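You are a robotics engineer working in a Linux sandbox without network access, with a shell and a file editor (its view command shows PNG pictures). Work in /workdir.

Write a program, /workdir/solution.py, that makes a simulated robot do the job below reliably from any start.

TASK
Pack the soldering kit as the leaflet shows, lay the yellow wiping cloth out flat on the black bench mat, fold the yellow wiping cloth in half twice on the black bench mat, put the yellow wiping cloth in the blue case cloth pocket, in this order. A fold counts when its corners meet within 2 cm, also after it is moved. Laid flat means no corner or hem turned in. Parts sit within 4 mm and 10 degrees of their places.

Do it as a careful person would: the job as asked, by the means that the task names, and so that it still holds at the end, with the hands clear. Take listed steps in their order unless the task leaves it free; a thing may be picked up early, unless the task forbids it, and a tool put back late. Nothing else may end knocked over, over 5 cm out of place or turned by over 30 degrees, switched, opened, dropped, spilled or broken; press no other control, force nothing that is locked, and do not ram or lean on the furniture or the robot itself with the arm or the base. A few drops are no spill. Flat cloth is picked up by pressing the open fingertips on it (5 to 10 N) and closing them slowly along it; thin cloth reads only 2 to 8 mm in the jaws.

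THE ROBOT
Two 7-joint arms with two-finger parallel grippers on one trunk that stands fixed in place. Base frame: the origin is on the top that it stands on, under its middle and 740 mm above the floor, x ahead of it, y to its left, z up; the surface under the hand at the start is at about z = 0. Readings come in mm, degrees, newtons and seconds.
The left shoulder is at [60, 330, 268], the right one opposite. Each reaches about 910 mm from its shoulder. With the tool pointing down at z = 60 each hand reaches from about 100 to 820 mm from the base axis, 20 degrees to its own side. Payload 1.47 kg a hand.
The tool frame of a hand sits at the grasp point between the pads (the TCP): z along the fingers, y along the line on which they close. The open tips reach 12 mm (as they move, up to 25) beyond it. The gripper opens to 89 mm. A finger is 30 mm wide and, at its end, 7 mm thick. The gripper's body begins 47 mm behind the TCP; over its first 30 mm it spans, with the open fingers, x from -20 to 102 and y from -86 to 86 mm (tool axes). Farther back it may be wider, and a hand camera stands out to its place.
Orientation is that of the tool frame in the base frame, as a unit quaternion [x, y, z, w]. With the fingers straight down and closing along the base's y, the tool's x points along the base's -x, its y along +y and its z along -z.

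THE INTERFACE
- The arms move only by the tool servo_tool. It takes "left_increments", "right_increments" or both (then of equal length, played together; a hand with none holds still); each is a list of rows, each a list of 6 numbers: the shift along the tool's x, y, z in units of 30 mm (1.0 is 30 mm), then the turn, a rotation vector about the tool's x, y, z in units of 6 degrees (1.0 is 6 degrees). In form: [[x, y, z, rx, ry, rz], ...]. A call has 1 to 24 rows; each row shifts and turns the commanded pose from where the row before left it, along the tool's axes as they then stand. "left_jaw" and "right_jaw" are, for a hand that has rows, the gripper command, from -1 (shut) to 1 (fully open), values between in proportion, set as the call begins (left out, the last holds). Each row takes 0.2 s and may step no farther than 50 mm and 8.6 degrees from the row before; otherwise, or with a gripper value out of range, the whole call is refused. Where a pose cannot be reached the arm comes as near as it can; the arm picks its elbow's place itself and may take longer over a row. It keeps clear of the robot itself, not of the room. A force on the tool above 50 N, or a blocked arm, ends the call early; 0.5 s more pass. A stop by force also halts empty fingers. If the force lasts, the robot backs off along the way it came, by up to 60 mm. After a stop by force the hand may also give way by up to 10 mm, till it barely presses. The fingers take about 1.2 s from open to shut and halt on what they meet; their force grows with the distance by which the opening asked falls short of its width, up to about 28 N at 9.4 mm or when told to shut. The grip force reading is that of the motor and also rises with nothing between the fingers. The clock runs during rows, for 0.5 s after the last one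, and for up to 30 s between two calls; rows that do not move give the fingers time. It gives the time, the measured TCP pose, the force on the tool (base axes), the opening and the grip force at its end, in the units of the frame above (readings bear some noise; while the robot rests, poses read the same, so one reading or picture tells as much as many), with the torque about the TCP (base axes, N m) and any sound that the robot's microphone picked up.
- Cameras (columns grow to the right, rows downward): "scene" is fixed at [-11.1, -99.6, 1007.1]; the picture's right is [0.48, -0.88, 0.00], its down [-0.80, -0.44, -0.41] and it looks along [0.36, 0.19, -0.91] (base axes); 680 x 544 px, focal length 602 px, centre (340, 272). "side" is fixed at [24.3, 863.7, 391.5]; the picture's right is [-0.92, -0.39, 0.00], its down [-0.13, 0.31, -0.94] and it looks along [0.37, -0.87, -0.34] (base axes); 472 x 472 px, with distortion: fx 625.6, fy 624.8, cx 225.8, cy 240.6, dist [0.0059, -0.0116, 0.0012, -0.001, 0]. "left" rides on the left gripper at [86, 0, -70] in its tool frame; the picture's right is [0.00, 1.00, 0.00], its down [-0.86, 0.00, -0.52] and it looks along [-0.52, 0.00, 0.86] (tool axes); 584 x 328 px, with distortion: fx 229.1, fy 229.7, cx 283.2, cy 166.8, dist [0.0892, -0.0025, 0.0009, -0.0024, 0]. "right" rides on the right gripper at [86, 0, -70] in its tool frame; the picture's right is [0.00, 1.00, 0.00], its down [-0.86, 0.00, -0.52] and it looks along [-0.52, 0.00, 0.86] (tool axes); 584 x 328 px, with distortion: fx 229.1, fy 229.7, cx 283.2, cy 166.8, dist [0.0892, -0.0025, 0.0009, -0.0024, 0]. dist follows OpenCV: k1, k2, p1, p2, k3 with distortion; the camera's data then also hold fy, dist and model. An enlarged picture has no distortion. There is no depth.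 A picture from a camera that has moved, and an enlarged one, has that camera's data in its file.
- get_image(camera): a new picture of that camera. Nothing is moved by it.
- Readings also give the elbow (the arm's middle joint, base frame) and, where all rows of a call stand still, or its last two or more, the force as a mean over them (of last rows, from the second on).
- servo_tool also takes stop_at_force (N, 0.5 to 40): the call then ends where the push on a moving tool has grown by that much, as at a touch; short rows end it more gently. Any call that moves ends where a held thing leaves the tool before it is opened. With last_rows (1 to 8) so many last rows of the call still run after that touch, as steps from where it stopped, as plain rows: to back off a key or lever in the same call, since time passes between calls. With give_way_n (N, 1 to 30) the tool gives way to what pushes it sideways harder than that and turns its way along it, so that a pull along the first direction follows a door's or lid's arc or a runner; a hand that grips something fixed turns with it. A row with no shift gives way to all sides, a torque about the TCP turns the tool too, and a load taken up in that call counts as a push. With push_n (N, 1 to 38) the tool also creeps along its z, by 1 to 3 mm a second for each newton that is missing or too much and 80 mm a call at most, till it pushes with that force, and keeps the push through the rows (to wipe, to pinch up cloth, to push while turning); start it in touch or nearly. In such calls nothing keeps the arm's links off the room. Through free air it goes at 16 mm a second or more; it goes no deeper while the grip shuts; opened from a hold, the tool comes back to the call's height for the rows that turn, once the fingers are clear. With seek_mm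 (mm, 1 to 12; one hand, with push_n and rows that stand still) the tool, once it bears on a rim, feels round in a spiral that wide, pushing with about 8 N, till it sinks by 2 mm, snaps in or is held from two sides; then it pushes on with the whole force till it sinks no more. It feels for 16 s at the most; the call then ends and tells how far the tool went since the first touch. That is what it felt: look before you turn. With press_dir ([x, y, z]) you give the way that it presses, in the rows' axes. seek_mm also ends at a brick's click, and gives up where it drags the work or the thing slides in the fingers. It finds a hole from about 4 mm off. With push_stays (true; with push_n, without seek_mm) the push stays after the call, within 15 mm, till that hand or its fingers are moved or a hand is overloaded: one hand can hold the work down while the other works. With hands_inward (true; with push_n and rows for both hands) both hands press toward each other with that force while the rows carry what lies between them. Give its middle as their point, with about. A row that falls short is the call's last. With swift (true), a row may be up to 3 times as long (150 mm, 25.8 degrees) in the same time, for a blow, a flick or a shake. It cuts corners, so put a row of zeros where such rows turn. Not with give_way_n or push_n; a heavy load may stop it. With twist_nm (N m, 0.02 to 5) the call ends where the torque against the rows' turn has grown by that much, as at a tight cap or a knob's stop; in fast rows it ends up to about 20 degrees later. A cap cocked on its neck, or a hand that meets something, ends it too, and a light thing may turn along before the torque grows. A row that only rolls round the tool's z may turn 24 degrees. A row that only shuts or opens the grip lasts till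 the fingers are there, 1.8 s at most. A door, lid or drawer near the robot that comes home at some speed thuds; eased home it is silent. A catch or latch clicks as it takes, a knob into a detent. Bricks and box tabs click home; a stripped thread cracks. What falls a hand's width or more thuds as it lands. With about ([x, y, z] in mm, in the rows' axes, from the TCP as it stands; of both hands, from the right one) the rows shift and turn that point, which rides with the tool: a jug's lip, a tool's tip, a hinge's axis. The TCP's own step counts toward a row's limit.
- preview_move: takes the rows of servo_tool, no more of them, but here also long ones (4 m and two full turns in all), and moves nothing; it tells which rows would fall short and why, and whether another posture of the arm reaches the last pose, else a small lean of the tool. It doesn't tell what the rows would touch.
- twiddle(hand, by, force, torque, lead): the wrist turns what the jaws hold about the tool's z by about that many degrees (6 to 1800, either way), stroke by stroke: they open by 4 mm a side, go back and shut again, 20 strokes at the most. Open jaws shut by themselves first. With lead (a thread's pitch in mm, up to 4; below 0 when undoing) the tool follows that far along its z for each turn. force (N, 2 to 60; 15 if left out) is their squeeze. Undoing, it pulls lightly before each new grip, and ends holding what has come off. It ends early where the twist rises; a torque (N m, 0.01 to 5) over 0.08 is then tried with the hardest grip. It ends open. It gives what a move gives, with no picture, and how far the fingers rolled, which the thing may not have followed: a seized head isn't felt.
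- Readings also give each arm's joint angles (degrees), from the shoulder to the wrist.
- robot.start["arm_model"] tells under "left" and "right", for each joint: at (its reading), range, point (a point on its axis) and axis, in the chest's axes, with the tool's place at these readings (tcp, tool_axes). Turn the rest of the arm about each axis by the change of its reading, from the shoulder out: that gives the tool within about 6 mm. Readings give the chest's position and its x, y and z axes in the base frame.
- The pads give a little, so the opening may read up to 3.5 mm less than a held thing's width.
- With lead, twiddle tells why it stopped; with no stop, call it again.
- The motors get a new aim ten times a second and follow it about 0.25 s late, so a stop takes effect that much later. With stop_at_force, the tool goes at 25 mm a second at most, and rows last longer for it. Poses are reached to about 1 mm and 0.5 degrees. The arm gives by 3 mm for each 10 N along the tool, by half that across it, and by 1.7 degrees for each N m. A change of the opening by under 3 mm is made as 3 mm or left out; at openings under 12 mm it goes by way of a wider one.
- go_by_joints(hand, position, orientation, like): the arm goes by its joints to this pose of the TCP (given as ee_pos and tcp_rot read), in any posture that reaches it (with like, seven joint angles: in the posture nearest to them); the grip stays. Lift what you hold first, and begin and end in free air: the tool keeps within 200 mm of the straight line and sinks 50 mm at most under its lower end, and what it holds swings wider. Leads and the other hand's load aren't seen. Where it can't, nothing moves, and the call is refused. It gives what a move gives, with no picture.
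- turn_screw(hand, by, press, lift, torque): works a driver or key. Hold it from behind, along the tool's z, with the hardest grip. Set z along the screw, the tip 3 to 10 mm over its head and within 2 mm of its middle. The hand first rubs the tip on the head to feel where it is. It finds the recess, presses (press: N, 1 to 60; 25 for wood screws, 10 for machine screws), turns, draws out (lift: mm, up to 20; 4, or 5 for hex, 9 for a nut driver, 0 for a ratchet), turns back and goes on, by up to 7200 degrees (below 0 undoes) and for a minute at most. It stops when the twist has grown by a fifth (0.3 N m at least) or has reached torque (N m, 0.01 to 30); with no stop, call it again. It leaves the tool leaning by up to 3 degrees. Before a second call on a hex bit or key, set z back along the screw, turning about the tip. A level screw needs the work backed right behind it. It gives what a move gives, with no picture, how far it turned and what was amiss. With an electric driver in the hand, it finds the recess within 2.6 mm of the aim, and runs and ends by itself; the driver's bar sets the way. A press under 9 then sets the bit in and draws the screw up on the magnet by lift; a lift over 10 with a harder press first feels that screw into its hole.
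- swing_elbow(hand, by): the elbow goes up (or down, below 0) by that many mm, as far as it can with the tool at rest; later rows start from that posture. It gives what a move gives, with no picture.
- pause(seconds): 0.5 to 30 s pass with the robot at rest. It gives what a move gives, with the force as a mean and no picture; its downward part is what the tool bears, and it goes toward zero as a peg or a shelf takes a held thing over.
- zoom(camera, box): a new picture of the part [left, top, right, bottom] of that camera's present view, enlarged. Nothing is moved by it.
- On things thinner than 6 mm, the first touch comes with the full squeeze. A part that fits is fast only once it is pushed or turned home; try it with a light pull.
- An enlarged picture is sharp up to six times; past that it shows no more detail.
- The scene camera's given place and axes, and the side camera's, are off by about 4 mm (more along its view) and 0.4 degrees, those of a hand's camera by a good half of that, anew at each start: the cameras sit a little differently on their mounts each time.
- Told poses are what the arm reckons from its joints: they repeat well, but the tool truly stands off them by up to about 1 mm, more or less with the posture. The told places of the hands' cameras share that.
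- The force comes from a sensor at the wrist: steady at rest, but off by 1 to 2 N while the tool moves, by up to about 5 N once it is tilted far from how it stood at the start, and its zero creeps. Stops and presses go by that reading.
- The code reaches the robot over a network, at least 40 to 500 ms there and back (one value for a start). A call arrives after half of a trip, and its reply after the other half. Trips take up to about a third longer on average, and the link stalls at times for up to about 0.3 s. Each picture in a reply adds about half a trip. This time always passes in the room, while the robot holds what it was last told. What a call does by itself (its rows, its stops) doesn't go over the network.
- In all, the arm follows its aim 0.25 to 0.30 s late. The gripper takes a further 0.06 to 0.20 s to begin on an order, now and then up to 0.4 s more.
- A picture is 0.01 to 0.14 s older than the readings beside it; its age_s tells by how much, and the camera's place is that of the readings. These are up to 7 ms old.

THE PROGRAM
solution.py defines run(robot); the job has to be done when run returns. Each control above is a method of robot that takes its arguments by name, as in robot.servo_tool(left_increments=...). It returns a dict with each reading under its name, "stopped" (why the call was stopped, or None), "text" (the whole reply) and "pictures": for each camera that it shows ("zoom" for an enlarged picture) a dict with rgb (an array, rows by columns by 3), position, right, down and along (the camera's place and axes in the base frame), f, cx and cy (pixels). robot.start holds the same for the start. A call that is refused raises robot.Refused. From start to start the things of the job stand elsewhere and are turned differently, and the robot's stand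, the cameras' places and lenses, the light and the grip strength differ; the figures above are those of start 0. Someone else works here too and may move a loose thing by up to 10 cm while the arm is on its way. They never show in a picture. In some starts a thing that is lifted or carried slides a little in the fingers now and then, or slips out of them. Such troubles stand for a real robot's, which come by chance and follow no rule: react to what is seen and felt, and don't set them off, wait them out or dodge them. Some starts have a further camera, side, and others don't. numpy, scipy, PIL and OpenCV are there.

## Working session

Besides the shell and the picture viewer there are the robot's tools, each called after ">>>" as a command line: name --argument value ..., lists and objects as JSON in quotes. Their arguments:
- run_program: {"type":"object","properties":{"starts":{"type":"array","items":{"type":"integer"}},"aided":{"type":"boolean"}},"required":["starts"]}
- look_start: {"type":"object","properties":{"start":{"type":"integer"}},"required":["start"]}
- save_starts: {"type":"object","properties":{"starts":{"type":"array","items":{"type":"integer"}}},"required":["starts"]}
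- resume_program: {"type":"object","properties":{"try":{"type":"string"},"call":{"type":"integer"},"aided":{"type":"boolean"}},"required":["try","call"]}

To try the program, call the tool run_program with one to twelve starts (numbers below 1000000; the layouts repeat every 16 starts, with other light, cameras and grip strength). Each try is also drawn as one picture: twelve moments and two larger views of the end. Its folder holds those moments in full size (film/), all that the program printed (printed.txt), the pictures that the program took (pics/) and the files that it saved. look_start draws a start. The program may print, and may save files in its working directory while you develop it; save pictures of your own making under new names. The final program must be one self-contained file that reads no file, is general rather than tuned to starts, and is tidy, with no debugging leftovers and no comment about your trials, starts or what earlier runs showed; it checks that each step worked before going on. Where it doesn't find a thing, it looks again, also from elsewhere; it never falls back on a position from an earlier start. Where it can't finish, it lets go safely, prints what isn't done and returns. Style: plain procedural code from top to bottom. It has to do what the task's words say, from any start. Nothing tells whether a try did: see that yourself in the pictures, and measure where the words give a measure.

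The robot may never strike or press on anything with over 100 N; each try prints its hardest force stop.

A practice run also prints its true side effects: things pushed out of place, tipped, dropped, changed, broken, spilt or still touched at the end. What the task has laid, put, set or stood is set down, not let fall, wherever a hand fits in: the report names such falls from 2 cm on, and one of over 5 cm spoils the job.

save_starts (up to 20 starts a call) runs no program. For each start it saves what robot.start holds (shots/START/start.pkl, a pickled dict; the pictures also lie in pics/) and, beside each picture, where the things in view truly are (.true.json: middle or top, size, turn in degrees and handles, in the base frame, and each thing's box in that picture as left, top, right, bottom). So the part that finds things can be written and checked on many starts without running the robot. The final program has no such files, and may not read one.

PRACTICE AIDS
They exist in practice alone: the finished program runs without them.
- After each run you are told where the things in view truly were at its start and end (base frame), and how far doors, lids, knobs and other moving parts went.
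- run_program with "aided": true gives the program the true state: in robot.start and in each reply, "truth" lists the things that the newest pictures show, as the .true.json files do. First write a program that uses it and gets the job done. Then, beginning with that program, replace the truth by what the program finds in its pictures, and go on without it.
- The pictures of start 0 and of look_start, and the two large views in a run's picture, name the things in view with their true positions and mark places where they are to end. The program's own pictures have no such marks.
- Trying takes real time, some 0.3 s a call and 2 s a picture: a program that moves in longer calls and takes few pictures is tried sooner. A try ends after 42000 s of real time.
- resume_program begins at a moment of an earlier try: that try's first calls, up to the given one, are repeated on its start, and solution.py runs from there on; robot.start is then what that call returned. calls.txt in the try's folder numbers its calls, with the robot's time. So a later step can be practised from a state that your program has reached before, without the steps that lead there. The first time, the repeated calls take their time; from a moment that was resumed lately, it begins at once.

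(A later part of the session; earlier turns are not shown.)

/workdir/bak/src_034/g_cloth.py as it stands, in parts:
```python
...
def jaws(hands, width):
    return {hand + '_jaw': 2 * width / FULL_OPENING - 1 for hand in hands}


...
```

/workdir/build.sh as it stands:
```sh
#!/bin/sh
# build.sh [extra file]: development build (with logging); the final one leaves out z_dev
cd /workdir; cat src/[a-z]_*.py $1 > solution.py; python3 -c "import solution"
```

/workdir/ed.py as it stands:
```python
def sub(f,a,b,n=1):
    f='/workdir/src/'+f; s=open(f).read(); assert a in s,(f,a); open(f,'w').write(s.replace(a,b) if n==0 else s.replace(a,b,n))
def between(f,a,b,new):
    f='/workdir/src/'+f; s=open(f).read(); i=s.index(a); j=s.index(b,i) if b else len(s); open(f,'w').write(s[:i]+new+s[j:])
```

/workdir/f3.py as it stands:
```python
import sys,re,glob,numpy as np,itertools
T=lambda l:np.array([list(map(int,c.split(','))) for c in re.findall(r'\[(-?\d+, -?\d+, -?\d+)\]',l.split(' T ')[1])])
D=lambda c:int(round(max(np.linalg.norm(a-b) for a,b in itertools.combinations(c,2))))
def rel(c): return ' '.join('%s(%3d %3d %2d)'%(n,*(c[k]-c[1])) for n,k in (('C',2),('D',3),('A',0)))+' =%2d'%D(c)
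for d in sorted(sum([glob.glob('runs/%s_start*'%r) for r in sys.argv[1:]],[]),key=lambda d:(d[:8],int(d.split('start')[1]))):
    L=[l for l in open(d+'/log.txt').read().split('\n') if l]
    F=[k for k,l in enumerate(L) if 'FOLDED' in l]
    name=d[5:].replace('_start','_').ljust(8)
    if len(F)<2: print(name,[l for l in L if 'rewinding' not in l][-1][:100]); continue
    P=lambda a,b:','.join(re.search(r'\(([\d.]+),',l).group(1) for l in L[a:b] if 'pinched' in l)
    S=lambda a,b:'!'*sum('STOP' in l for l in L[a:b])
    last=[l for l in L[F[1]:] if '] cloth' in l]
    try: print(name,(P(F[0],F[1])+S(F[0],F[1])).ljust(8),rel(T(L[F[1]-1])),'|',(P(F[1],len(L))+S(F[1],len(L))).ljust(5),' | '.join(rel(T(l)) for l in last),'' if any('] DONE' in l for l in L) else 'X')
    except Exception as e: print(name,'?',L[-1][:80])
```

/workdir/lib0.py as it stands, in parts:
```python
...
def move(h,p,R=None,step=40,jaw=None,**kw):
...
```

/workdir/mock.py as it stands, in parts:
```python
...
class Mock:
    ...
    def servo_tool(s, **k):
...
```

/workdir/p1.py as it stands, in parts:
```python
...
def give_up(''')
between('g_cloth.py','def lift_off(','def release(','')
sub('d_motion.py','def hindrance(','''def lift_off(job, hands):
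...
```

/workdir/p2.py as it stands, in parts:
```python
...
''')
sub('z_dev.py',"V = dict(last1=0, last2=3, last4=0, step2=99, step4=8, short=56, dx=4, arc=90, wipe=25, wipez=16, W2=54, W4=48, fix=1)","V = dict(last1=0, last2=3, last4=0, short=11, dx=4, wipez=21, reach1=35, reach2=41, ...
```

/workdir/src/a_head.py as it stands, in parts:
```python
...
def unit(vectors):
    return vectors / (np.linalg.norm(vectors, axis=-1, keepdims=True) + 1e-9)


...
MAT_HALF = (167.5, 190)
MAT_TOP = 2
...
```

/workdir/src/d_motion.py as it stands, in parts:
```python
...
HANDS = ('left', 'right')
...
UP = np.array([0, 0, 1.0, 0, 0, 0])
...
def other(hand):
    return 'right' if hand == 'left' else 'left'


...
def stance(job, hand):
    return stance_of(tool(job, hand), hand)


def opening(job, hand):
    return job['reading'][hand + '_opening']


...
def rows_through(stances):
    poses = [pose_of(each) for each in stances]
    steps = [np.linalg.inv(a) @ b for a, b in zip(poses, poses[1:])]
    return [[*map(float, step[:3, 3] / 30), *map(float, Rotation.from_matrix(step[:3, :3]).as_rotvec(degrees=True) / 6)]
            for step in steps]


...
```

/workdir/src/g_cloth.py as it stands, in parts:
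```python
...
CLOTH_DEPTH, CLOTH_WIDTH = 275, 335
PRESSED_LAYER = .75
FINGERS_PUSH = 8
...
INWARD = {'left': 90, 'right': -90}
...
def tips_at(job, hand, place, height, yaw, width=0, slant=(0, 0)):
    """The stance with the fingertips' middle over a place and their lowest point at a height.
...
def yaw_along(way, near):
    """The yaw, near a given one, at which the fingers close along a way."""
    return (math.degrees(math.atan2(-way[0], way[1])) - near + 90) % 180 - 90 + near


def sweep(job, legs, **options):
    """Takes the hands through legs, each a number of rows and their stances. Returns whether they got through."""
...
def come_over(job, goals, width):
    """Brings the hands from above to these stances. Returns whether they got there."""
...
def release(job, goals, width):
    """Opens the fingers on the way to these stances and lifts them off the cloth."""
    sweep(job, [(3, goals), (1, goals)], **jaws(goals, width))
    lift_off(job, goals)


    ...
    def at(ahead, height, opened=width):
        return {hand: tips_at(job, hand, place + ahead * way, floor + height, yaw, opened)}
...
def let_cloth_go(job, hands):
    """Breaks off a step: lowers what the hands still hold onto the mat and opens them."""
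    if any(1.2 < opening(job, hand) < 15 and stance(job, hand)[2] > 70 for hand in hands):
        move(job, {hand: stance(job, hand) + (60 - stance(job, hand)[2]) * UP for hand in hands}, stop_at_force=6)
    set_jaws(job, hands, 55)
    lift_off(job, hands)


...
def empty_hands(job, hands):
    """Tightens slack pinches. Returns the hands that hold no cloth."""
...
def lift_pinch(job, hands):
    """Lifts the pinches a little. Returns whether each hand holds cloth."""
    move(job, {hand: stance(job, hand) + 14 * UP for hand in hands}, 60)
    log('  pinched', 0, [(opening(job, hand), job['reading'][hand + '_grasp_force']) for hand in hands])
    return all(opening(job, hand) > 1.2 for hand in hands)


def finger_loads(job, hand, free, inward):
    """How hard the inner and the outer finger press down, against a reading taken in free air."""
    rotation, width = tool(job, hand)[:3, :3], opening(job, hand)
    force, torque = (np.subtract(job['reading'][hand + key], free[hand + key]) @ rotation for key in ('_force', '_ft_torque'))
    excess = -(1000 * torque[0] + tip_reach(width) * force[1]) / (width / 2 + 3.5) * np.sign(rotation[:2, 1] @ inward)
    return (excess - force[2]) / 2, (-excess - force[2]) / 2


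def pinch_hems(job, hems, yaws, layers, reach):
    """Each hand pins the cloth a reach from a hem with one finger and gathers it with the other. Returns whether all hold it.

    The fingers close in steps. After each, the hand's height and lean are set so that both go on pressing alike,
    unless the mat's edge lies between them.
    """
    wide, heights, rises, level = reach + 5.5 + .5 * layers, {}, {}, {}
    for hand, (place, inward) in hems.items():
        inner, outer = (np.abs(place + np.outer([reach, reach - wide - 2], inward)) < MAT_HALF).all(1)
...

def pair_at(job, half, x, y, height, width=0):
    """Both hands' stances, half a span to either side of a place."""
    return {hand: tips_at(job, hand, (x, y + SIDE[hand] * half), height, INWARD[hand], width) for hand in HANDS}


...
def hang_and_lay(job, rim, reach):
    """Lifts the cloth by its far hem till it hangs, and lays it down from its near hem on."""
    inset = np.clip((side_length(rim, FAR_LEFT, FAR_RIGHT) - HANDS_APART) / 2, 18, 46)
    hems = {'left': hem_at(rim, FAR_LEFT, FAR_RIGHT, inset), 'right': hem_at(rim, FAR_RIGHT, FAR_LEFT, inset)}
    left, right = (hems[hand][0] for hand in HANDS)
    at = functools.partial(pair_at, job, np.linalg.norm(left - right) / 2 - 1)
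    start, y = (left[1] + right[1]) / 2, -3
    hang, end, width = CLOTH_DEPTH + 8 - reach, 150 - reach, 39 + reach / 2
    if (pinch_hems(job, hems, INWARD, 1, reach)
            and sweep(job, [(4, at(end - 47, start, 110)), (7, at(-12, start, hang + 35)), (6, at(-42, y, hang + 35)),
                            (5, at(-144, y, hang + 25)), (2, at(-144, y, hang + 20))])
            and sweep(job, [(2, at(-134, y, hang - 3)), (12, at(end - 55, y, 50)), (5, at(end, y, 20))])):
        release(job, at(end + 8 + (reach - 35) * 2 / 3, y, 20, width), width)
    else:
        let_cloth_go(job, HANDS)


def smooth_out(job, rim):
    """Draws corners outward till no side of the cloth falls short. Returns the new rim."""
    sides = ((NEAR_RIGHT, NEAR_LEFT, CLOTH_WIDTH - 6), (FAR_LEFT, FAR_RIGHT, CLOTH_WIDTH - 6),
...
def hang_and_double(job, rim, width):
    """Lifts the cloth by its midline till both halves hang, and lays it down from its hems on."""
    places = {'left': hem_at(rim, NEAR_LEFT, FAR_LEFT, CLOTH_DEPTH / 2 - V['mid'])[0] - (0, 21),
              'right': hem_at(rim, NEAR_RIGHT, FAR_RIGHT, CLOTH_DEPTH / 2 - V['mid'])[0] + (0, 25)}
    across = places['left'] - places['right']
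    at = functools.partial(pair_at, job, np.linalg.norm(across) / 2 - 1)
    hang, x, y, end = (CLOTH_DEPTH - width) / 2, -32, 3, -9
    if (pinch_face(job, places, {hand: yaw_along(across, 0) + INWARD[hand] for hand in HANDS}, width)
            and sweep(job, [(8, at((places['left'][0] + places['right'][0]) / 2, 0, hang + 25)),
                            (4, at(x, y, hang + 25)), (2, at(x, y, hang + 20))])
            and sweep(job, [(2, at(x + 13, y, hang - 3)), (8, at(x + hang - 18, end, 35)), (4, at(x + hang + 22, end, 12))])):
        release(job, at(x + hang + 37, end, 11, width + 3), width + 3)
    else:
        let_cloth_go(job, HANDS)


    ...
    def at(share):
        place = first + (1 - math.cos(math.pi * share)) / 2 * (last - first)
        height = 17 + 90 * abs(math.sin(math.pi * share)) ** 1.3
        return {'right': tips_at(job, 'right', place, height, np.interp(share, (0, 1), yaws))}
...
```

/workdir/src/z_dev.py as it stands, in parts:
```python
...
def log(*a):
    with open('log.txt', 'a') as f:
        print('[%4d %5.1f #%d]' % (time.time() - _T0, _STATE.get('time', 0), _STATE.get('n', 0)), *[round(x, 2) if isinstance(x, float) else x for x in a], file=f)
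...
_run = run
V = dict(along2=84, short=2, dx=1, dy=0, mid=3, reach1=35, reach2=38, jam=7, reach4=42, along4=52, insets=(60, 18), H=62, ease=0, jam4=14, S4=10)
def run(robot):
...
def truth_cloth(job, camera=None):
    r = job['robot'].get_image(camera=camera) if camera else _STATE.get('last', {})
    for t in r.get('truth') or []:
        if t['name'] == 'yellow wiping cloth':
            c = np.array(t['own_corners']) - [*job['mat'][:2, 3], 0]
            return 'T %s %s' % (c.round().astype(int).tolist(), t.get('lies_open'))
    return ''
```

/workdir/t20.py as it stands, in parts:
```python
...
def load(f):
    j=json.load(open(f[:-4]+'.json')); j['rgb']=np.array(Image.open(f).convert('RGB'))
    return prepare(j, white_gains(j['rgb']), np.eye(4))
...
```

```bash
cd /workdir; cat > f10.py <<'P'
import sys,re,glob,pickle,numpy as np
T=lambda l:np.array([list(map(int,c.split(','))) for c in re.findall(r'\[(-?\d+, -?\d+, -?\d+)\]',l.split(' T ')[1])])
for d in sorted(sum([glob.glob('runs/%s_start*'%r) for r in sys.argv[1:]],[])):
    L=open(d+'/log.txt').read().split('\n')
    i=next((k for k,l in enumerate(L) if 'FOLDED' in l),None)
    if i is None: continue
    try:
        j=max(k for k in range(i) if 'pinched' in L[k]); k0=max(k for k in range(j) if '] cloth' in L[k])
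        a,b=T(L[k0]),T(L[i-1])
    except Exception as e: continue
    n=int(re.search(r'#(\d+)',L[j]).group(1)); n0=int(re.search(r'#(\d+)',L[k0]).group(1))
    mat=pickle.load(open(d+'/job.pkl','rb'))['mat'][:2,3]
    S={int(l.split()[0][1:]):l for l in open(d+'/spy.txt')}
    ms=[k for k in range(n0,n) if 'push_n' in S[k] and 'jaw' in S[k].split('}')[0]]; m=ms[0]
    g=lambda k,h,w:np.array(eval(re.search(h+'_'+w+r': ([^|]*)',S[k]).group(1)))
    for h,c,e in (('left',0,3),('right',1,2)):
        p0=g(m-2,h,'ee_pos')[:2]-mat; p=g(m-1,h,'ee_pos')[:2]-mat; p1=g(m,h,'ee_pos')[:2]-mat
        mis=(b[c]-b[e])[0]
        t=g(m-1,h,'ft_torque')-g(m-2,h,'ft_torque'); f=g(m-1,h,'force')-g(m-2,h,'force')
        print('%s %s mis%4d  near%6.1f far%6.1f y%5.1f moved%5.1f%5.1f  o%5.1f fz%5.1f fx%5.1f cop%6.1f len%4d z%3d%3d n%d'%(d[5:].replace('_start','_').ljust(8),h[0],mis,p[0]-a[c][0],a[e][0]-p[0],abs(p[1]-(a[c][1]+a[e][1])/2),p[0]-p0[0],p1[0]-p[0],g(m-1,h,'opening'),f[2],f[0],(-1000*t[1]-23*f[0])/max(f[2],1),a[e][0]-a[c][0],a[c][2],a[e][2],len(ms)))
P
python3 f10.py 035 037 038 040 041 042 048 049 051 052 054 055 > /tmp/f10.txt; awk '{m=$4; if($3!="mis") m=substr($3,4)} m>=12||m<=-18' /tmp/f10.txt; wc -l /tmp/f10.txt
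```

```text
037_43   l mis -20  near 140.8 far 124.2 y 21.1 moved  0.2 -1.9  o 41.2 fz  9.3 fx -2.1 cop -14.2 len 265 z  7  3 n1
038_119  l mis  21  near 130.0 far 137.0 y 20.7 moved  0.6 -0.6  o 41.5 fz 13.6 fx -2.2 cop -10.2 len 267 z  3  3 n1
038_121  l mis  20  near 129.0 far 135.0 y 16.6 moved  0.8  0.0  o 41.5 fz 11.7 fx -2.9 cop -11.4 len 264 z  4  3 n1
038_69   l mis -30  near 139.7 far 128.3 y 21.8 moved  0.9 -1.3  o 33.6 fz 10.8 fx -1.4 cop  -6.3 len 268 z  6  3 n1
038_77   r mis -24  near 135.5 far 132.5 y 14.1 moved  0.1  1.7  o 41.0 fz  9.4 fx -1.0 cop -13.5 len 268 z  3  3 n1
040_183  r mis  14  near 137.2 far 107.8 y 18.1 moved  0.8 -0.3  o 46.8 fz 14.2 fx -3.7 cop -15.1 len 245 z  3  3 n1
040_49   r mis  15  near 126.0 far 119.0 y 18.8 moved  0.5  0.1  o 46.0 fz 11.2 fx -2.8 cop -14.8 len 245 z  3  3 n1
041_1    r mis -31  near 133.9 far 136.1 y  4.3 moved  0.8 -0.1  o 41.6 fz 11.3 fx -1.7 cop -11.6 len 270 z  3  3 n1
041_35   r mis -32  near 137.5 far 141.5 y  8.6 moved  1.3 -0.7  o 35.3 fz 10.6 fx -1.2 cop  -4.0 len 279 z  3  3 n1
041_52   l mis  29  near 136.1 far 109.9 y 21.3 moved  0.0  0.9  o 45.2 fz 10.5 fx -1.6 cop  -9.8 len 246 z  6  3 n1
041_52   r mis  12  near 133.2 far 106.8 y  9.7 moved  0.0  0.0  o 45.2 fz  6.5 fx -1.1 cop -16.1 len 240 z  3  3 n1
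042_176  l mis -20  near 114.1 far 134.9 y 30.9 moved  1.3  0.4  o 41.6 fz 11.3 fx -1.6 cop -13.6 len 249 z 13  3 n1
042_176  r mis -33  near 135.1 far 139.9 y 11.9 moved  1.4 -0.8  o 42.9 fz 11.1 fx -2.4 cop -10.3 len 275 z  3  3 n1
048_1920 l mis  19  near 135.7 far 141.3 y 19.5 moved  0.4 -0.5  o 42.0 fz 10.7 fx -1.9 cop -13.7 len 277 z  6  3 n2
049_2321 r mis -29  near 136.7 far 134.3 y 21.5 moved  1.6 -1.1  o 46.8 fz  5.2 fx  0.6 cop  -6.5 len 271 z  3  3 n1
049_2441 l mis -26  near 133.4 far 139.6 y 21.1 moved  0.5  1.1  o 41.2 fz  8.4 fx -2.2 cop -11.8 len 273 z  5 20 n1
051_2725 r mis -25  near 137.7 far 130.3 y 19.5 moved -0.2  0.1  o 41.0 fz  8.7 fx -3.3 cop -14.3 len 268 z  3  3 n1
051_2814 r mis  21  near 135.2 far 134.8 y 21.8 moved  1.4 -1.4  o 42.3 fz  8.3 fx  0.1 cop   2.1 len 270 z  3  3 n1
054_3118 r mis  18  near 136.2 far 137.8 y 19.9 moved  0.8 -1.4  o 49.9 fz  9.1 fx -1.8 cop   0.2 len 274 z  3  3 n1
054_3155 l mis -40  near 137.1 far 122.9 y 24.4 moved  1.8 -0.7  o 41.1 fz 11.3 fx -2.3 cop -13.9 len 260 z  6  3 n1
054_3201 r mis  16  near 137.3 far 135.7 y 20.7 moved  0.6 -0.3  o 41.9 fz  8.6 fx -0.7 cop -10.9 len 273 z  3  3 n1
055_3297 r mis  14  near 133.8 far 140.2 y 22.2 moved  0.5 -0.6  o 40.9 fz 10.7 fx -1.7 cop  -4.8 len 274 z  3  3 n1
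055_3315 l mis  16  near 128.5 far 147.5 y 24.3 moved  1.4 -1.2  o 35.5 fz  7.7 fx -0.5 cop   2.8 len 276 z  4  3 n1
055_3315 r mis  17  near 125.8 far 146.2 y 15.5 moved  0.5  0.2  o 41.6 fz 11.5 fx -2.8 cop -11.8 len 272 z  3  3 n1
055_3434 r mis  15  near 134.1 far 139.9 y 13.7 moved  0.3  0.0  o 41.6 fz 11.0 fx -2.5 cop -13.9 len 274 z  3  3 n1
055_3452 r mis  20  near 133.6 far 141.4 y 18.3 moved  0.4  0.5  o 41.4 fz 14.4 fx -3.8 cop  -5.0 len 275 z  3  3 n1
252 /tmp/f10.txt
```

```bash
cd /workdir; python3 - <<'P'
import re,numpy as np
R=[]
for l in open('/tmp/f10.txt'):
    m=re.match(r'(\S+)\s+(\w) mis\s*(-?\d+)\s+near\s*(\S+) far\s*(\S+) y\s*(\S+) moved\s*(-?\d+\.\d)\s*(-?\d+\.\d)\s+o\s*(\S+) fz\s*(\S+) fx\s*(\S+) cop\s*(\S+) len\s*(\d+)',l)
    R.append((m.group(1),m.group(2),*map(float,m.groups()[2:])))
for h in 'lr':
    A=np.array([r[2:] for r in R if r[1]==h and r[-1]>=268])
    off=(A[:,1]-A[:,2])/2; cls=np.where(A[:,0]>=12,1,np.where(A[:,0]<=-18,-1,0))
    print(h,len(A),'cop pct',np.percentile(A[:,9],[5,25,50,75,95]).round(1),'fz',np.percentile(A[:,7],[5,50,95]))
    for lo in range(-12,8,2):
        k=(off>=lo)&(off<lo+2)
        if k.any(): print('  off',lo,k.sum(),'+',(cls[k]==1).sum(),'-',(cls[k]==-1).sum())
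    for lo,hi in ((-30,-16),(-16,-13),(-13,-10),(-10,-7),(-7,-3),(-3,20)):
        k=(A[:,9]>=lo)&(A[:,9]<hi)
        if k.any(): print('  cop',lo,hi,k.sum(),'+',(cls[k]==1).sum(),'-',(cls[k]==-1).sum())
    for lo,hi in ((0,12),(12,16),(16,18),(18,20),(20,22),(22,24),(24,40)):
        k=(A[:,3]>=lo)&(A[:,3]<hi)
        if k.any(): print('  y',lo,hi,k.sum(),'+',(cls[k]==1).sum(),'-',(cls[k]==-1).sum())
P
sed -n '/PACKED/,/TRIAL/p' runs/055_start3315/log.txt | cut -c1-170 | tail -9
```

```text
l 83 cop pct [-17.2 -12.2  -7.7  -2.8   3.7] fz [ 7.52 10.7  12.2 ]
  off -10 1 + 1 - 0
  off -8 1 + 0 - 0
  off -6 4 + 0 - 0
  off -4 14 + 1 - 1
  off -2 27 + 0 - 0
  off 0 21 + 0 - 0
  off 2 9 + 0 - 0
  off 4 5 + 0 - 1
  off 6 1 + 0 - 0
  cop -30 -16 6 + 0 - 0
  cop -16 -13 10 + 1 - 0
  cop -13 -10 19 + 0 - 1
  cop -10 -7 10 + 0 - 0
  cop -7 -3 15 + 0 - 1
  cop -3 20 23 + 1 - 0
  y 12 16 7 + 0 - 0
  y 16 18 10 + 0 - 0
  y 18 20 14 + 1 - 0
  y 20 22 31 + 0 - 2
  y 22 24 15 + 0 - 0
  y 24 40 6 + 1 - 0
r 111 cop pct [-20.2 -13.5  -9.9  -6.2  -1.6] fz [ 7.95 10.6  13.25]
  off -12 1 + 1 - 0
  off -8 2 + 0 - 0
  off -6 3 + 0 - 0
  off -4 15 + 3 - 1
  off -2 27 + 1 - 2
  off 0 29 + 2 - 2
  off 2 21 + 0 - 1
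  off 4 9 + 0 - 0
  off 6 3 + 0 - 0
  cop -30 -16 14 + 0 - 0
  cop -16 -13 19 + 1 - 2
  cop -13 -10 21 + 2 - 2
  cop -10 -7 20 + 0 - 0
  cop -7 -3 26 + 2 - 2
  cop -3 20 10 + 2 - 0
  y 0 12 12 + 0 - 3
  y 12 16 41 + 2 - 1
  y 16 18 14 + 0 - 0
  y 18 20 18 + 2 - 1
  y 20 22 23 + 2 - 1
  y 22 24 3 + 1 - 0
[1666 575.3 #378] cloth [[-120, 168], [-138, -151], [135, -174], [138, 161]] 0.951 T [[-119, 168, 5], [-135, -150, 3], [138, -172, 3], [141, 160, 3]] 0.95
[1719 591.2 #385]   drag right [-27.9   0.8] None
[1753 602.9 #392] cloth [[-142, 168], [-138, -151], [135, -171], [134, 161]] 0.957 T [[-140, 169, 4], [-135, -150, 3], [138, -169, 3], [136, 162, 3]] 0.95
[1803 617.9 #399]   drag left [  0.3 -26. ] None
[1835 629.6 #406] cloth [[-142, 168], [-137, -153], [135, -171], [134, 161]] 0.958 T [[-140, 169, 4], [-134, -152, 3], [138, -169, 3], [136, 162, 3]] 0.95
[1835 629.6 #406]   corners [85.4 94.5 85.4 85.5]
[1989 649.9 #414]   shut 2 [(2.6, 23.8), (2.6, 27.2)]
[2004 650.9 #415]   pinched 0 [(2.6, 23.2), (2.6, 26.6)]
[2038 653.2 #417] TRIAL hang T [[-13, 177, 33], [0, -152, 30], [1, -168, 5], [-3, 158, 7]] 0.15
```

```bash
cd /workdir; python3 f3.py 054 | cut -c1-170; cat t63.py; ls runs/055_start3383/pics | tail -8; ls runs/055_start3383/film | tail -3
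```

```text
054_3083 3.2      C( 22 -36  3) D(-73  31 -28) A(-84  46 -28) =138 | 3.6   C( 13 -60 -16) D(-100 -92 12) A(-78  34 -19) =136 X
054_3101 4.8      C(  3  -5  1) D(  5  11 -5) A(  0  13 -3) =19 | 5.3   C(  2  -3  1) D(  6  10 -11) A(  4  10 -6) =18 
054_3118 5.5      C( 90 -71  1) D(-10   9 -6) A(-19   1  0) =131 | 6.4   C( 98 -53 -7) D(-12   7 -25) A(-16   4 -6) =127 
054_3122 [2594 712.1 #731] NOT DONE the abrasive block is not packed
054_3141 11.2,4.0 C(  2 -11  2) D( 12  11 -4) A(  7   6 -2) =25 | 7.2   C( -2 -10  3) D( 17   6 -5) A(  8   7 -1) =26 
054_3155 7.5,3.3  C(  1 -19  4) D( 49  21 -1) A(  8   5  0) =63 | 4.8   C( -3 -19 -4) D( 43  -6 -9) A( 10   4 -9) =48 
054_3183 5.2      C(  3  -8  3) D( -3   4 -4) A( -8   4 -2) =17 | 6.5   C(  3  -3  3) D( -4   2 -13) A( -8   2 -7) =18 
054_3192 4.8      C(  4  -3  1) D(  7   5 -4) A(  2   6 -2) =10 | 6.0   C(  2  -1  8) D(  2  -1 -5) A( -1   2 -5) =14 
054_3201 4.5      C( 97 -64 10) D(-24 -22 -2) A(-21 -17  4) =129 | 4.8   C( 89 -53 19) D(-76 -163 34) A(-24   1  7) =199 X
054_3220 2.9!     C( 28 -66 20) D(-67  70 -3) A(-76  59  5) =167 | 9.5   C( 24 -74  6) D(-77  54 -6) A(-81  49  7) =163 
054_3238 11.7,5.1 C(  6  -8 -3) D(-70 104 -12) A(-76 106 -8) =141 | 4.3   C( -2 -15  1) D(-66  97 -9) A(-74  99 -6) =135 
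054_3260 5.3      C(  6  -5  9) D(  2   6 -5) A( -5   9 -2) =21 | 10.3  C(  4  -3  7) D(-50 -256 -2) A( 42 -75  1) =261 X
import sys,glob,re,os,cv2,numpy as np
run=sys.argv[1]; rows=[]
for s in sys.argv[2:]:
    d='runs/%s_start%s'%(run,s); L=open(d+'/log.txt').read().split('\n')
    nums=[int(l.split()[0][1:]) for l in open(d+'/spy.txt') if re.match(r'#\d+ (get_image|zoom)',l)]
    pics=sorted(glob.glob(d+'/pics/*.png'),key=lambda f:int(os.path.basename(f).split('_')[0]))
    pics=[p for p in pics if not os.path.basename(p).startswith('000')][-len(nums):]
    st=[]
    for l in L:
        if ' step ' in l: st.append(l)
        elif st and ' loads' in l: break
    row=[]
    for l in [st[2],st[-5],st[-4],st[-3],st[-2],st[-1]]:
        n=int(re.search(r'#(\d+)',l).group(1)); im=cv2.imread(pics[max(i for i,m in enumerate(nums) if m<=n)])[130:290,203:363]
        im=cv2.resize((255*(im/255.)**.7).astype(np.uint8),None,fx=1.9,fy=1.9,interpolation=cv2.INTER_CUBIC)
        cv2.putText(im,s+' '+l.split('step')[1].split()[0],(3,14),0,.5,(255,255,255),1); row.append(im)
    rows.append(np.hstack(row))
cv2.imwrite('v/m.png',np.vstack(rows))
485_left.json
485_left.png
487_left.json
487_left.png
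498_scene.json
498_scene.png
499_zoom.json
499_zoom.png
09_628s.png
10_682s.png
11_733s.png
```

```bash
cd /workdir; cat > t70.py <<'P'
# last scene zooms of runs: t70.py RUN index(-1 last) starts
import sys,glob,os,json,cv2,numpy as np
run,idx=sys.argv[1],int(sys.argv[2]); ims=[]
for s in sys.argv[3:]:
    d='runs/%s_start%s'%(run,s)
    pics=sorted(glob.glob(d+'/pics/*.png'),key=lambda f:int(os.path.basename(f).split('_')[0]))
    z=[b for a,b in zip(pics,pics[1:]) if a.endswith('scene.png') and b.endswith('zoom.png')]
    im=cv2.imread(z[idx]); im=cv2.resize(im,(480,384),interpolation=cv2.INTER_AREA); cv2.putText(im,s,(3,14),0,.5,(255,255,255),1); ims.append(im)
while len(ims)%3: ims.append(0*ims[0])
cv2.imwrite('v/m.png',np.vstack([np.hstack(ims[i:i+3]) for i in range(0,len(ims),3)]))
P
python3 t70.py 055 -1 3280 3332 3349 3366 3383 3417
```

```text
(no output)
```

View /workdir/v/m.png

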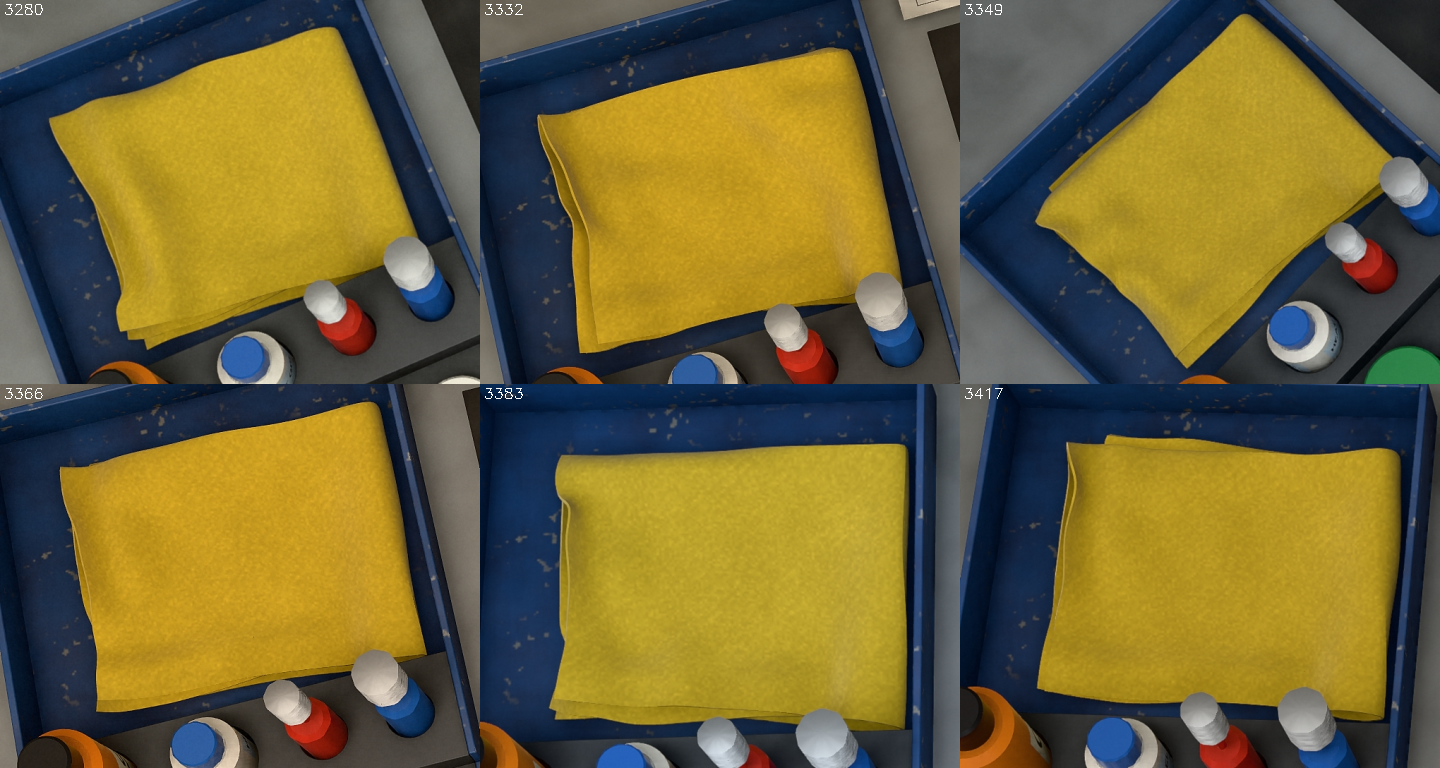

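```bash
cd /workdir; for s in 3266 3400; do sed -n '/FOLDED/,$p' runs/055_start$s/log.txt | grep -v "step\|rewind" | head -12 | cut -c1-210; n=$(grep " held" runs/055_start$s/log.txt | head -1 | sed -E 's/^[^#]*#([0-9]+).*/\1/'); awk -v a=$((n-1)) -v b=$((n+5)) '{n=substr($1,2)+0} n>=a&&n<=b&&/right_ee_pos/' runs/055_start$s/spy.txt | sed -E "s/ real.*right_ee_pos/ /; s/\| (left|chest|right_(ft|tcp|joint|elbow)|right joints)[^|]*//g" | cut -c1-170; done; grep -h "STOP in" runs/05[45]*/log.txt | cut -c1-260
```

```text
[3193 816.8 #463] FOLDED [345.  137.  330.1 126.9]
[3193 816.8 #463]   length 0.0 37
[3347 838.5 #475]   loads 44:3/4 44:4/3 44:4/3 36:4/5 26:4/2 18:2/7 12:3/10 6:13/-4 [2.1]
[3347 838.5 #475]   shut 0 [(6.0, 12.9)]
[3370 840.3 #476]   pinched 0 [(4.8, 27.9)]
[3376 840.3 #477]   up T [[-12, 166, 10], [-1, -164, 34], [-2, -174, 19], [-8, 164, 5]] 0.48
[3440 846.0 #479]   held [ 74.2 131.5] T [[-12, 166, 8], [27, 159, 7], [61, 84, 34], [-9, 165, 3]] 0.25
[3440 846.0 #479]   stroke 20
[3527 860.9 #487] cloth [[-14, 195], [-11, 15], [131, 40], [136, 204]] 0.283 T [[-14, 195, 3], [0, 199, 3], [-1, 194, 11], [-12, 168, 3]] 0.27
[3527 860.9 #487] FOLDED [180.  145.2 164.1 151.3]
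[3527 860.9 #487]   TOO NEAR the case
[3544 868.3 #492] cloth [[-14, 195], [-11, 15], [131, 40], [136, 204]] 0.283 T [[-14, 195, 3], [0, 199, 3], [-1, 194, 11], [-12, 168, 3]] 0.27
#478 servo_tool : [395.5, 131.6, 41.8] | right_force: [0.1, -0.3, 0.8] | right_opening: 4.8 | right_grasp_force: 27.3 
#480 servo_tool : [396.0, 130.3, 40.5] | right_force: [0.1, -0.2, 0.8] | right_opening: 4.8 | right_grasp_force: 28.1 
#481 servo_tool : [395.7, 149.8, 38.0] | right_force: [0.1, -0.5, 0.3] | right_opening: 40.8 | right_grasp_force: 0.0 
#482 servo_tool : [394.9, 169.6, 39.5] | right_force: [0.2, -0.3, 0.7] | right_opening: 40.8 | right_grasp_force: 0.0 
#483 servo_tool : [394.8, 169.4, 179.8] | right_force: [0.0, 0.1, 0.2] | right_opening: 40.8 | right_grasp_force: 0.0 
#484 servo_tool : [395.0, 169.2, 259.7] | right_force: [-0.2, 0.0, 0.1] | right_opening: 40.8 | right_grasp_force: 0.0 
[2382 602.2 #418] FOLDED [344.  135.  332.  138.6]
[2382 602.2 #418]   length 0.0 37
[2503 620.1 #430]   loads 44:1/1 44:2/3 44:3/5 36:5/4 24:6/0 18:1/8 9:4/4 6:9/4 [2.2]
[2503 620.1 #430]   shut 0 [(6.0, 19.7)]
[2516 621.1 #431]   pinched 0 [(5.5, 18.6)]
[2517 621.1 #432]   up T [[-17, 164, 8], [-6, -169, 21], [1, -172, 15], [-10, 166, 3]] 0.48
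[2583 626.0 #434]   held [ 66.7 128.5] T [[-18, 165, 7], [-4, 102, 42], [18, 92, 41], [-10, 166, 3]] 0.26
[2583 626.0 #434]   stroke 20
[2642 639.5 #443] cloth [[-16, 167], [-24, -3], [117, -2], [121, 165]] 0.255 T [[-18, 165, 5], [-18, 167, 7], [-11, 161, 11], [-10, 166, 3]] 0.26
[2642 639.5 #443] FOLDED [170.2 142.  167.  138. ]
[2792 661.7 #460]   loads 49:3/3 49:2/4 50:4/6 42:6/2 31:6/2 25:7/-1 16:7/1 13:0/5 10:2/16 [4.5]
[2792 661.7 #460]   shut 0 [(10.0, 25.0)]
#433 servo_tool : [388.8, 227.3, 42.0] | right_force: [0.2, -0.2, 0.4] | right_opening: 5.5 | right_grasp_force: 18.8 | stops so far: 1, the hardest at 50 N
#435 servo_tool : [389.3, 227.6, 41.3] | right_force: [0.2, -0.1, 0.3] | right_opening: 5.5 | right_grasp_force: 19.1 | stops so far: 1, the hardest at 50 N
#436 servo_tool : [389.7, 246.0, 38.1] | right_force: [0.3, -0.3, 0.1] | right_opening: 40.8 | right_grasp_force: 0.2 | stops so far: 1, the hardest at 50 N
#437 servo_tool : [388.4, 265.9, 39.6] | right_force: [0.2, -0.2, 0.3] | right_opening: 40.8 | right_grasp_force: 0.1 | stops so far: 1, the hardest at 50 N
#438 servo_tool : [382.5, 253.5, 179.5] | right_force: [0.6, -0.1, 0.0] | right_opening: 40.8 | right_grasp_force: 0.0 | stops so far: 1, the hardest at 50 N
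#439 servo_tool : [382.7, 253.7, 259.7] | right_force: [0.3, -0.1, 0.4] | right_opening: 40.8 | right_grasp_force: 0.1 | stops so far: 1, the hardest at 50 N
[2472 627.0 #351]   STOP in pinch ['52:2/4', '52:3/4', '52:4/6', '48:11/-1', '42:11/4', '35:2/16', '33:12/-1'] stopped in row 1 (right hand): the force on the tool passed its limit 
[2761 657.3 #423]   STOP in pinch ['50:3/3', '50:3/3', '50:3/4', '43:4/5', '35:4/5', '26:6/2', '20:4/4', '12:1/7'] stopped in row 2 (left hand): the force on the tool passed its limit a
[2968 677.3 #411]   STOP in pinch ['50:5/-0', '50:5/4', '50:4/4', '42:4/3', '34:5/3', '28:4/4', '19:6/1', '12:1/1'] stopped in row 2 (left hand): the force on the tool passed its limit a
```

```bash
cd /workdir; cp -r src bak/src_055; python3 - <<'P'
import sys; sys.path.insert(0,'/workdir')
from ed import sub, between
between('g_cloth.py', "def pinch_hems(job, hems, yaws, layers, reach):", "def pair_at(", '''def gather(job, spots, yaws, wide, layers, push):
    """Each hand presses its open fingers on the cloth and shuts them along it. Returns the hands that hold nothing.

    A spot is the place between the fingers and the way to the inner one. At a hem, that finger stands higher by
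    some layers and stays where it is. The fingers close in steps. After each, the hand's height and lean are set
    so that both go on pressing alike, unless the mat's edge lies between them.
    """
    heights, rises, level = {}, {}, {}
    for hand, (place, inward) in spots.items():
        inner, outer = (np.abs(place + np.outer([wide / 2, -wide / 2 - 2], inward)) < MAT_HALF).all(1)
        heights[hand], level[hand] = MAT_TOP * inner - 2 + (not layers), inner == outer
        rises[hand] = (PRESSED_LAYER * layers + .4) * (level[hand] and layers > 0)

    def stances(width, lift=0):
        shift = (wide - max(width, 6)) / 2 * (layers > 0 or V['pinned'])
        return {hand: tips_at(job, hand, place + shift * inward, heights[hand] + lift, yaw_along(inward, yaws[hand]),
                              width, -math.degrees(math.atan(rises[hand] / (max(width, 8) + 7))) * inward)
                for hand, (place, inward) in spots.items()}
    aims = stances(wide, 6 + layers)
    if not come_over(job, aims, wide):
        return list(spots)
    free, notes = job['reading'], []
    for width in (wide, wide, *np.linspace(wide, 12, round(wide / 8)), 0):
        goals, count = stances(width), 2 if width in (wide, 0) else 1
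        rows = {hand + '_increments': rows_through(np.linspace(aims[hand], goals[hand], count + 1)) for hand in spots}
        job['reading'], aims = job['robot'].servo_tool(**rows, **jaws(spots, width)), goals
        if 'left the tool' not in (job['reading']['stopped'] or 'left the tool'):
            log('  STOP in pinch', notes, job['reading']['stopped'][:70])
            return list(spots)
        for hand, (_, inward) in spots.items():
            inner, outer = finger_loads(job, hand, free, inward)
            notes.append('%.0f:%.0f/%.0f%s' % (opening(job, hand), inner, outer, '!' * bool(job['reading']['stopped'])))
            if layers == 0 and len(notes) > 4: log('    face', hand, notes[-1], stance(job, hand)[:2] - job['mat'][:2, 3], truth_cloth(job, hand))
            heights[hand] += .25 * np.clip(inner + outer - push, -8, 8)
            rises[hand] += .1 * np.clip(inner - outer, -8, 8) * (width > 20 and level[hand])
    log('  loads', ' '.join(notes), np.array(list(rises.values())))
    return empty_hands(job, spots)


def pinch_hems(job, hems, yaws, layers, reach):
    """Each hand pins the cloth a reach from a hem with one finger and gathers it with the other. Returns whether all hold it."""
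    wide = reach + 5.5 + .5 * layers
    spots = {hand: (place + (reach - wide / 2) * inward, inward) for hand, (place, inward) in hems.items()}
    return not gather(job, spots, yaws, wide, layers, FINGERS_PUSH) and lift_pinch(job, hems)


def pinch_face(job, places, way, width):
    """With both fingers on the cloth, each hand gathers a crease along a way. Returns whether all hold it."""
    hands = list(places)
    for push in (V['push'], 14, 18):
        hands = gather(job, {hand: (places[hand], way) for hand in hands}, INWARD, width, 0, push)
        if not hands:
            return lift_pinch(job, places)
        move(job, {hand: stance(job, hand) + 30 * UP for hand in hands}, 100)
    return False


''')
between('g_cloth.py', "    hang, x, y, end = (CLOTH_DEPTH - width) / 2, -32, 3, -9", "    else:\n        let_cloth_go(job, HANDS)\n\n\ndef length_of", '''    hang = (CLOTH_DEPTH - width) / 2
    if (pinch_face(job, places, unit(across) @ [[0, -1], [1, 0]], width)
            and sweep(job, [(8, at(-30, 0, hang + 25)), (4, at(-92, 0, hang + 25)), (2, at(-92, 0, hang + 20))])
            and not log('  hang', truth_cloth(job, 'scene'))
            and sweep(job, [(2, at(-79, 0, hang - 3)), (5, at(-22, 3, 65)), (4, at(38, 3, 62)),
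                            (2, at(hang - 42, -3, 35)), (4, at(hang - 10, -9, 12))])):
        release(job, at(hang + 5, -9, 11, width + 3), width + 3)
''')
sub('z_dev.py', "V = dict(along2=84, short=2, dx=1, dy=0, mid=3, reach1=35, reach2=38, jam=7, reach4=42, along4=52,", "V = dict(along2=82, short=6, dx=4, pinned=0, push=10, mid=0, reach1=35, reach2=40, jam=7, reach4=42, along4=58,")
P
cat > /tmp/e.py <<'P'
VARIANTS = [dict(pinned=a, push=b, mid=c, along4=d) for a, b, c, d in [
    (0, 10, 0, 56), (1, 10, 0, 64), (0, 14, 0, 56), (0, 10, 4, 64), (0, 10, -4, 56), (0, 7, 0, 64)]]
P
python3 -c "
import numpy as np
print(np.array([0,1.])@[[0,-1],[1,0]])"; ./build.sh /tmp/e.py && python3 mock.py 14 2>&1 | tail -3; grep -h "stopped in" runs/055_start3400/spy.txt | cut -c1-260
```

```text
[1. 0.]
Not done: the cloth is not in the pocket
14 ok, sim 584
#80 servo_tool real 5.5 sim 143.4 {'right_increments': 2, 'stop_at_force': 6} time: 143.4 | left_ee_pos: [329.9, 589.6, 370.3] | left_tcp_rot: [-0.26, 0.966, 0.003, -0.001] | left_force: [0.2, -0.3, 0.1] | left_ft_torque: [0.03, 0.04, 0.01] | left_opening: 47.
#151 servo_tool real 4.0 sim 241.1 {'left_increments': 6, 'stop_at_force': 3} time: 241.1 | left_ee_pos: [253.2, 356.9, 55.0] | left_tcp_rot: [-0.131, 0.991, 0.0, -0.002] | left_force: [0.0, 0.1, 0.5] | left_ft_torque: [-0.01, 0.01, 0.01] | left_opening: 40.4 
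#154 servo_tool real 3.7 sim 244.1 {'left_increments': 6, 'stop_at_force': 3} time: 244.1 | left_ee_pos: [254.7, 357.0, 55.4] | left_tcp_rot: [-0.131, 0.991, 0.0, -0.002] | left_force: [0.3, 0.0, 0.0] | left_ft_torque: [-0.01, 0.04, 0.0] | left_opening: 40.4 |
#368 servo_tool real 12.8 sim 524.9 {'right_increments': 1, 'right_jaw': -0.844943820224719} time: 524.9 | left_ee_pos: [318.6, 238.7, 28.5] | left_tcp_rot: [0.712, -0.702, -0.004, 0.001] | left_force: [-0.1, -0.4, 2.0] | left_mean force: [-2.51, 0.75, 11.36] 
```

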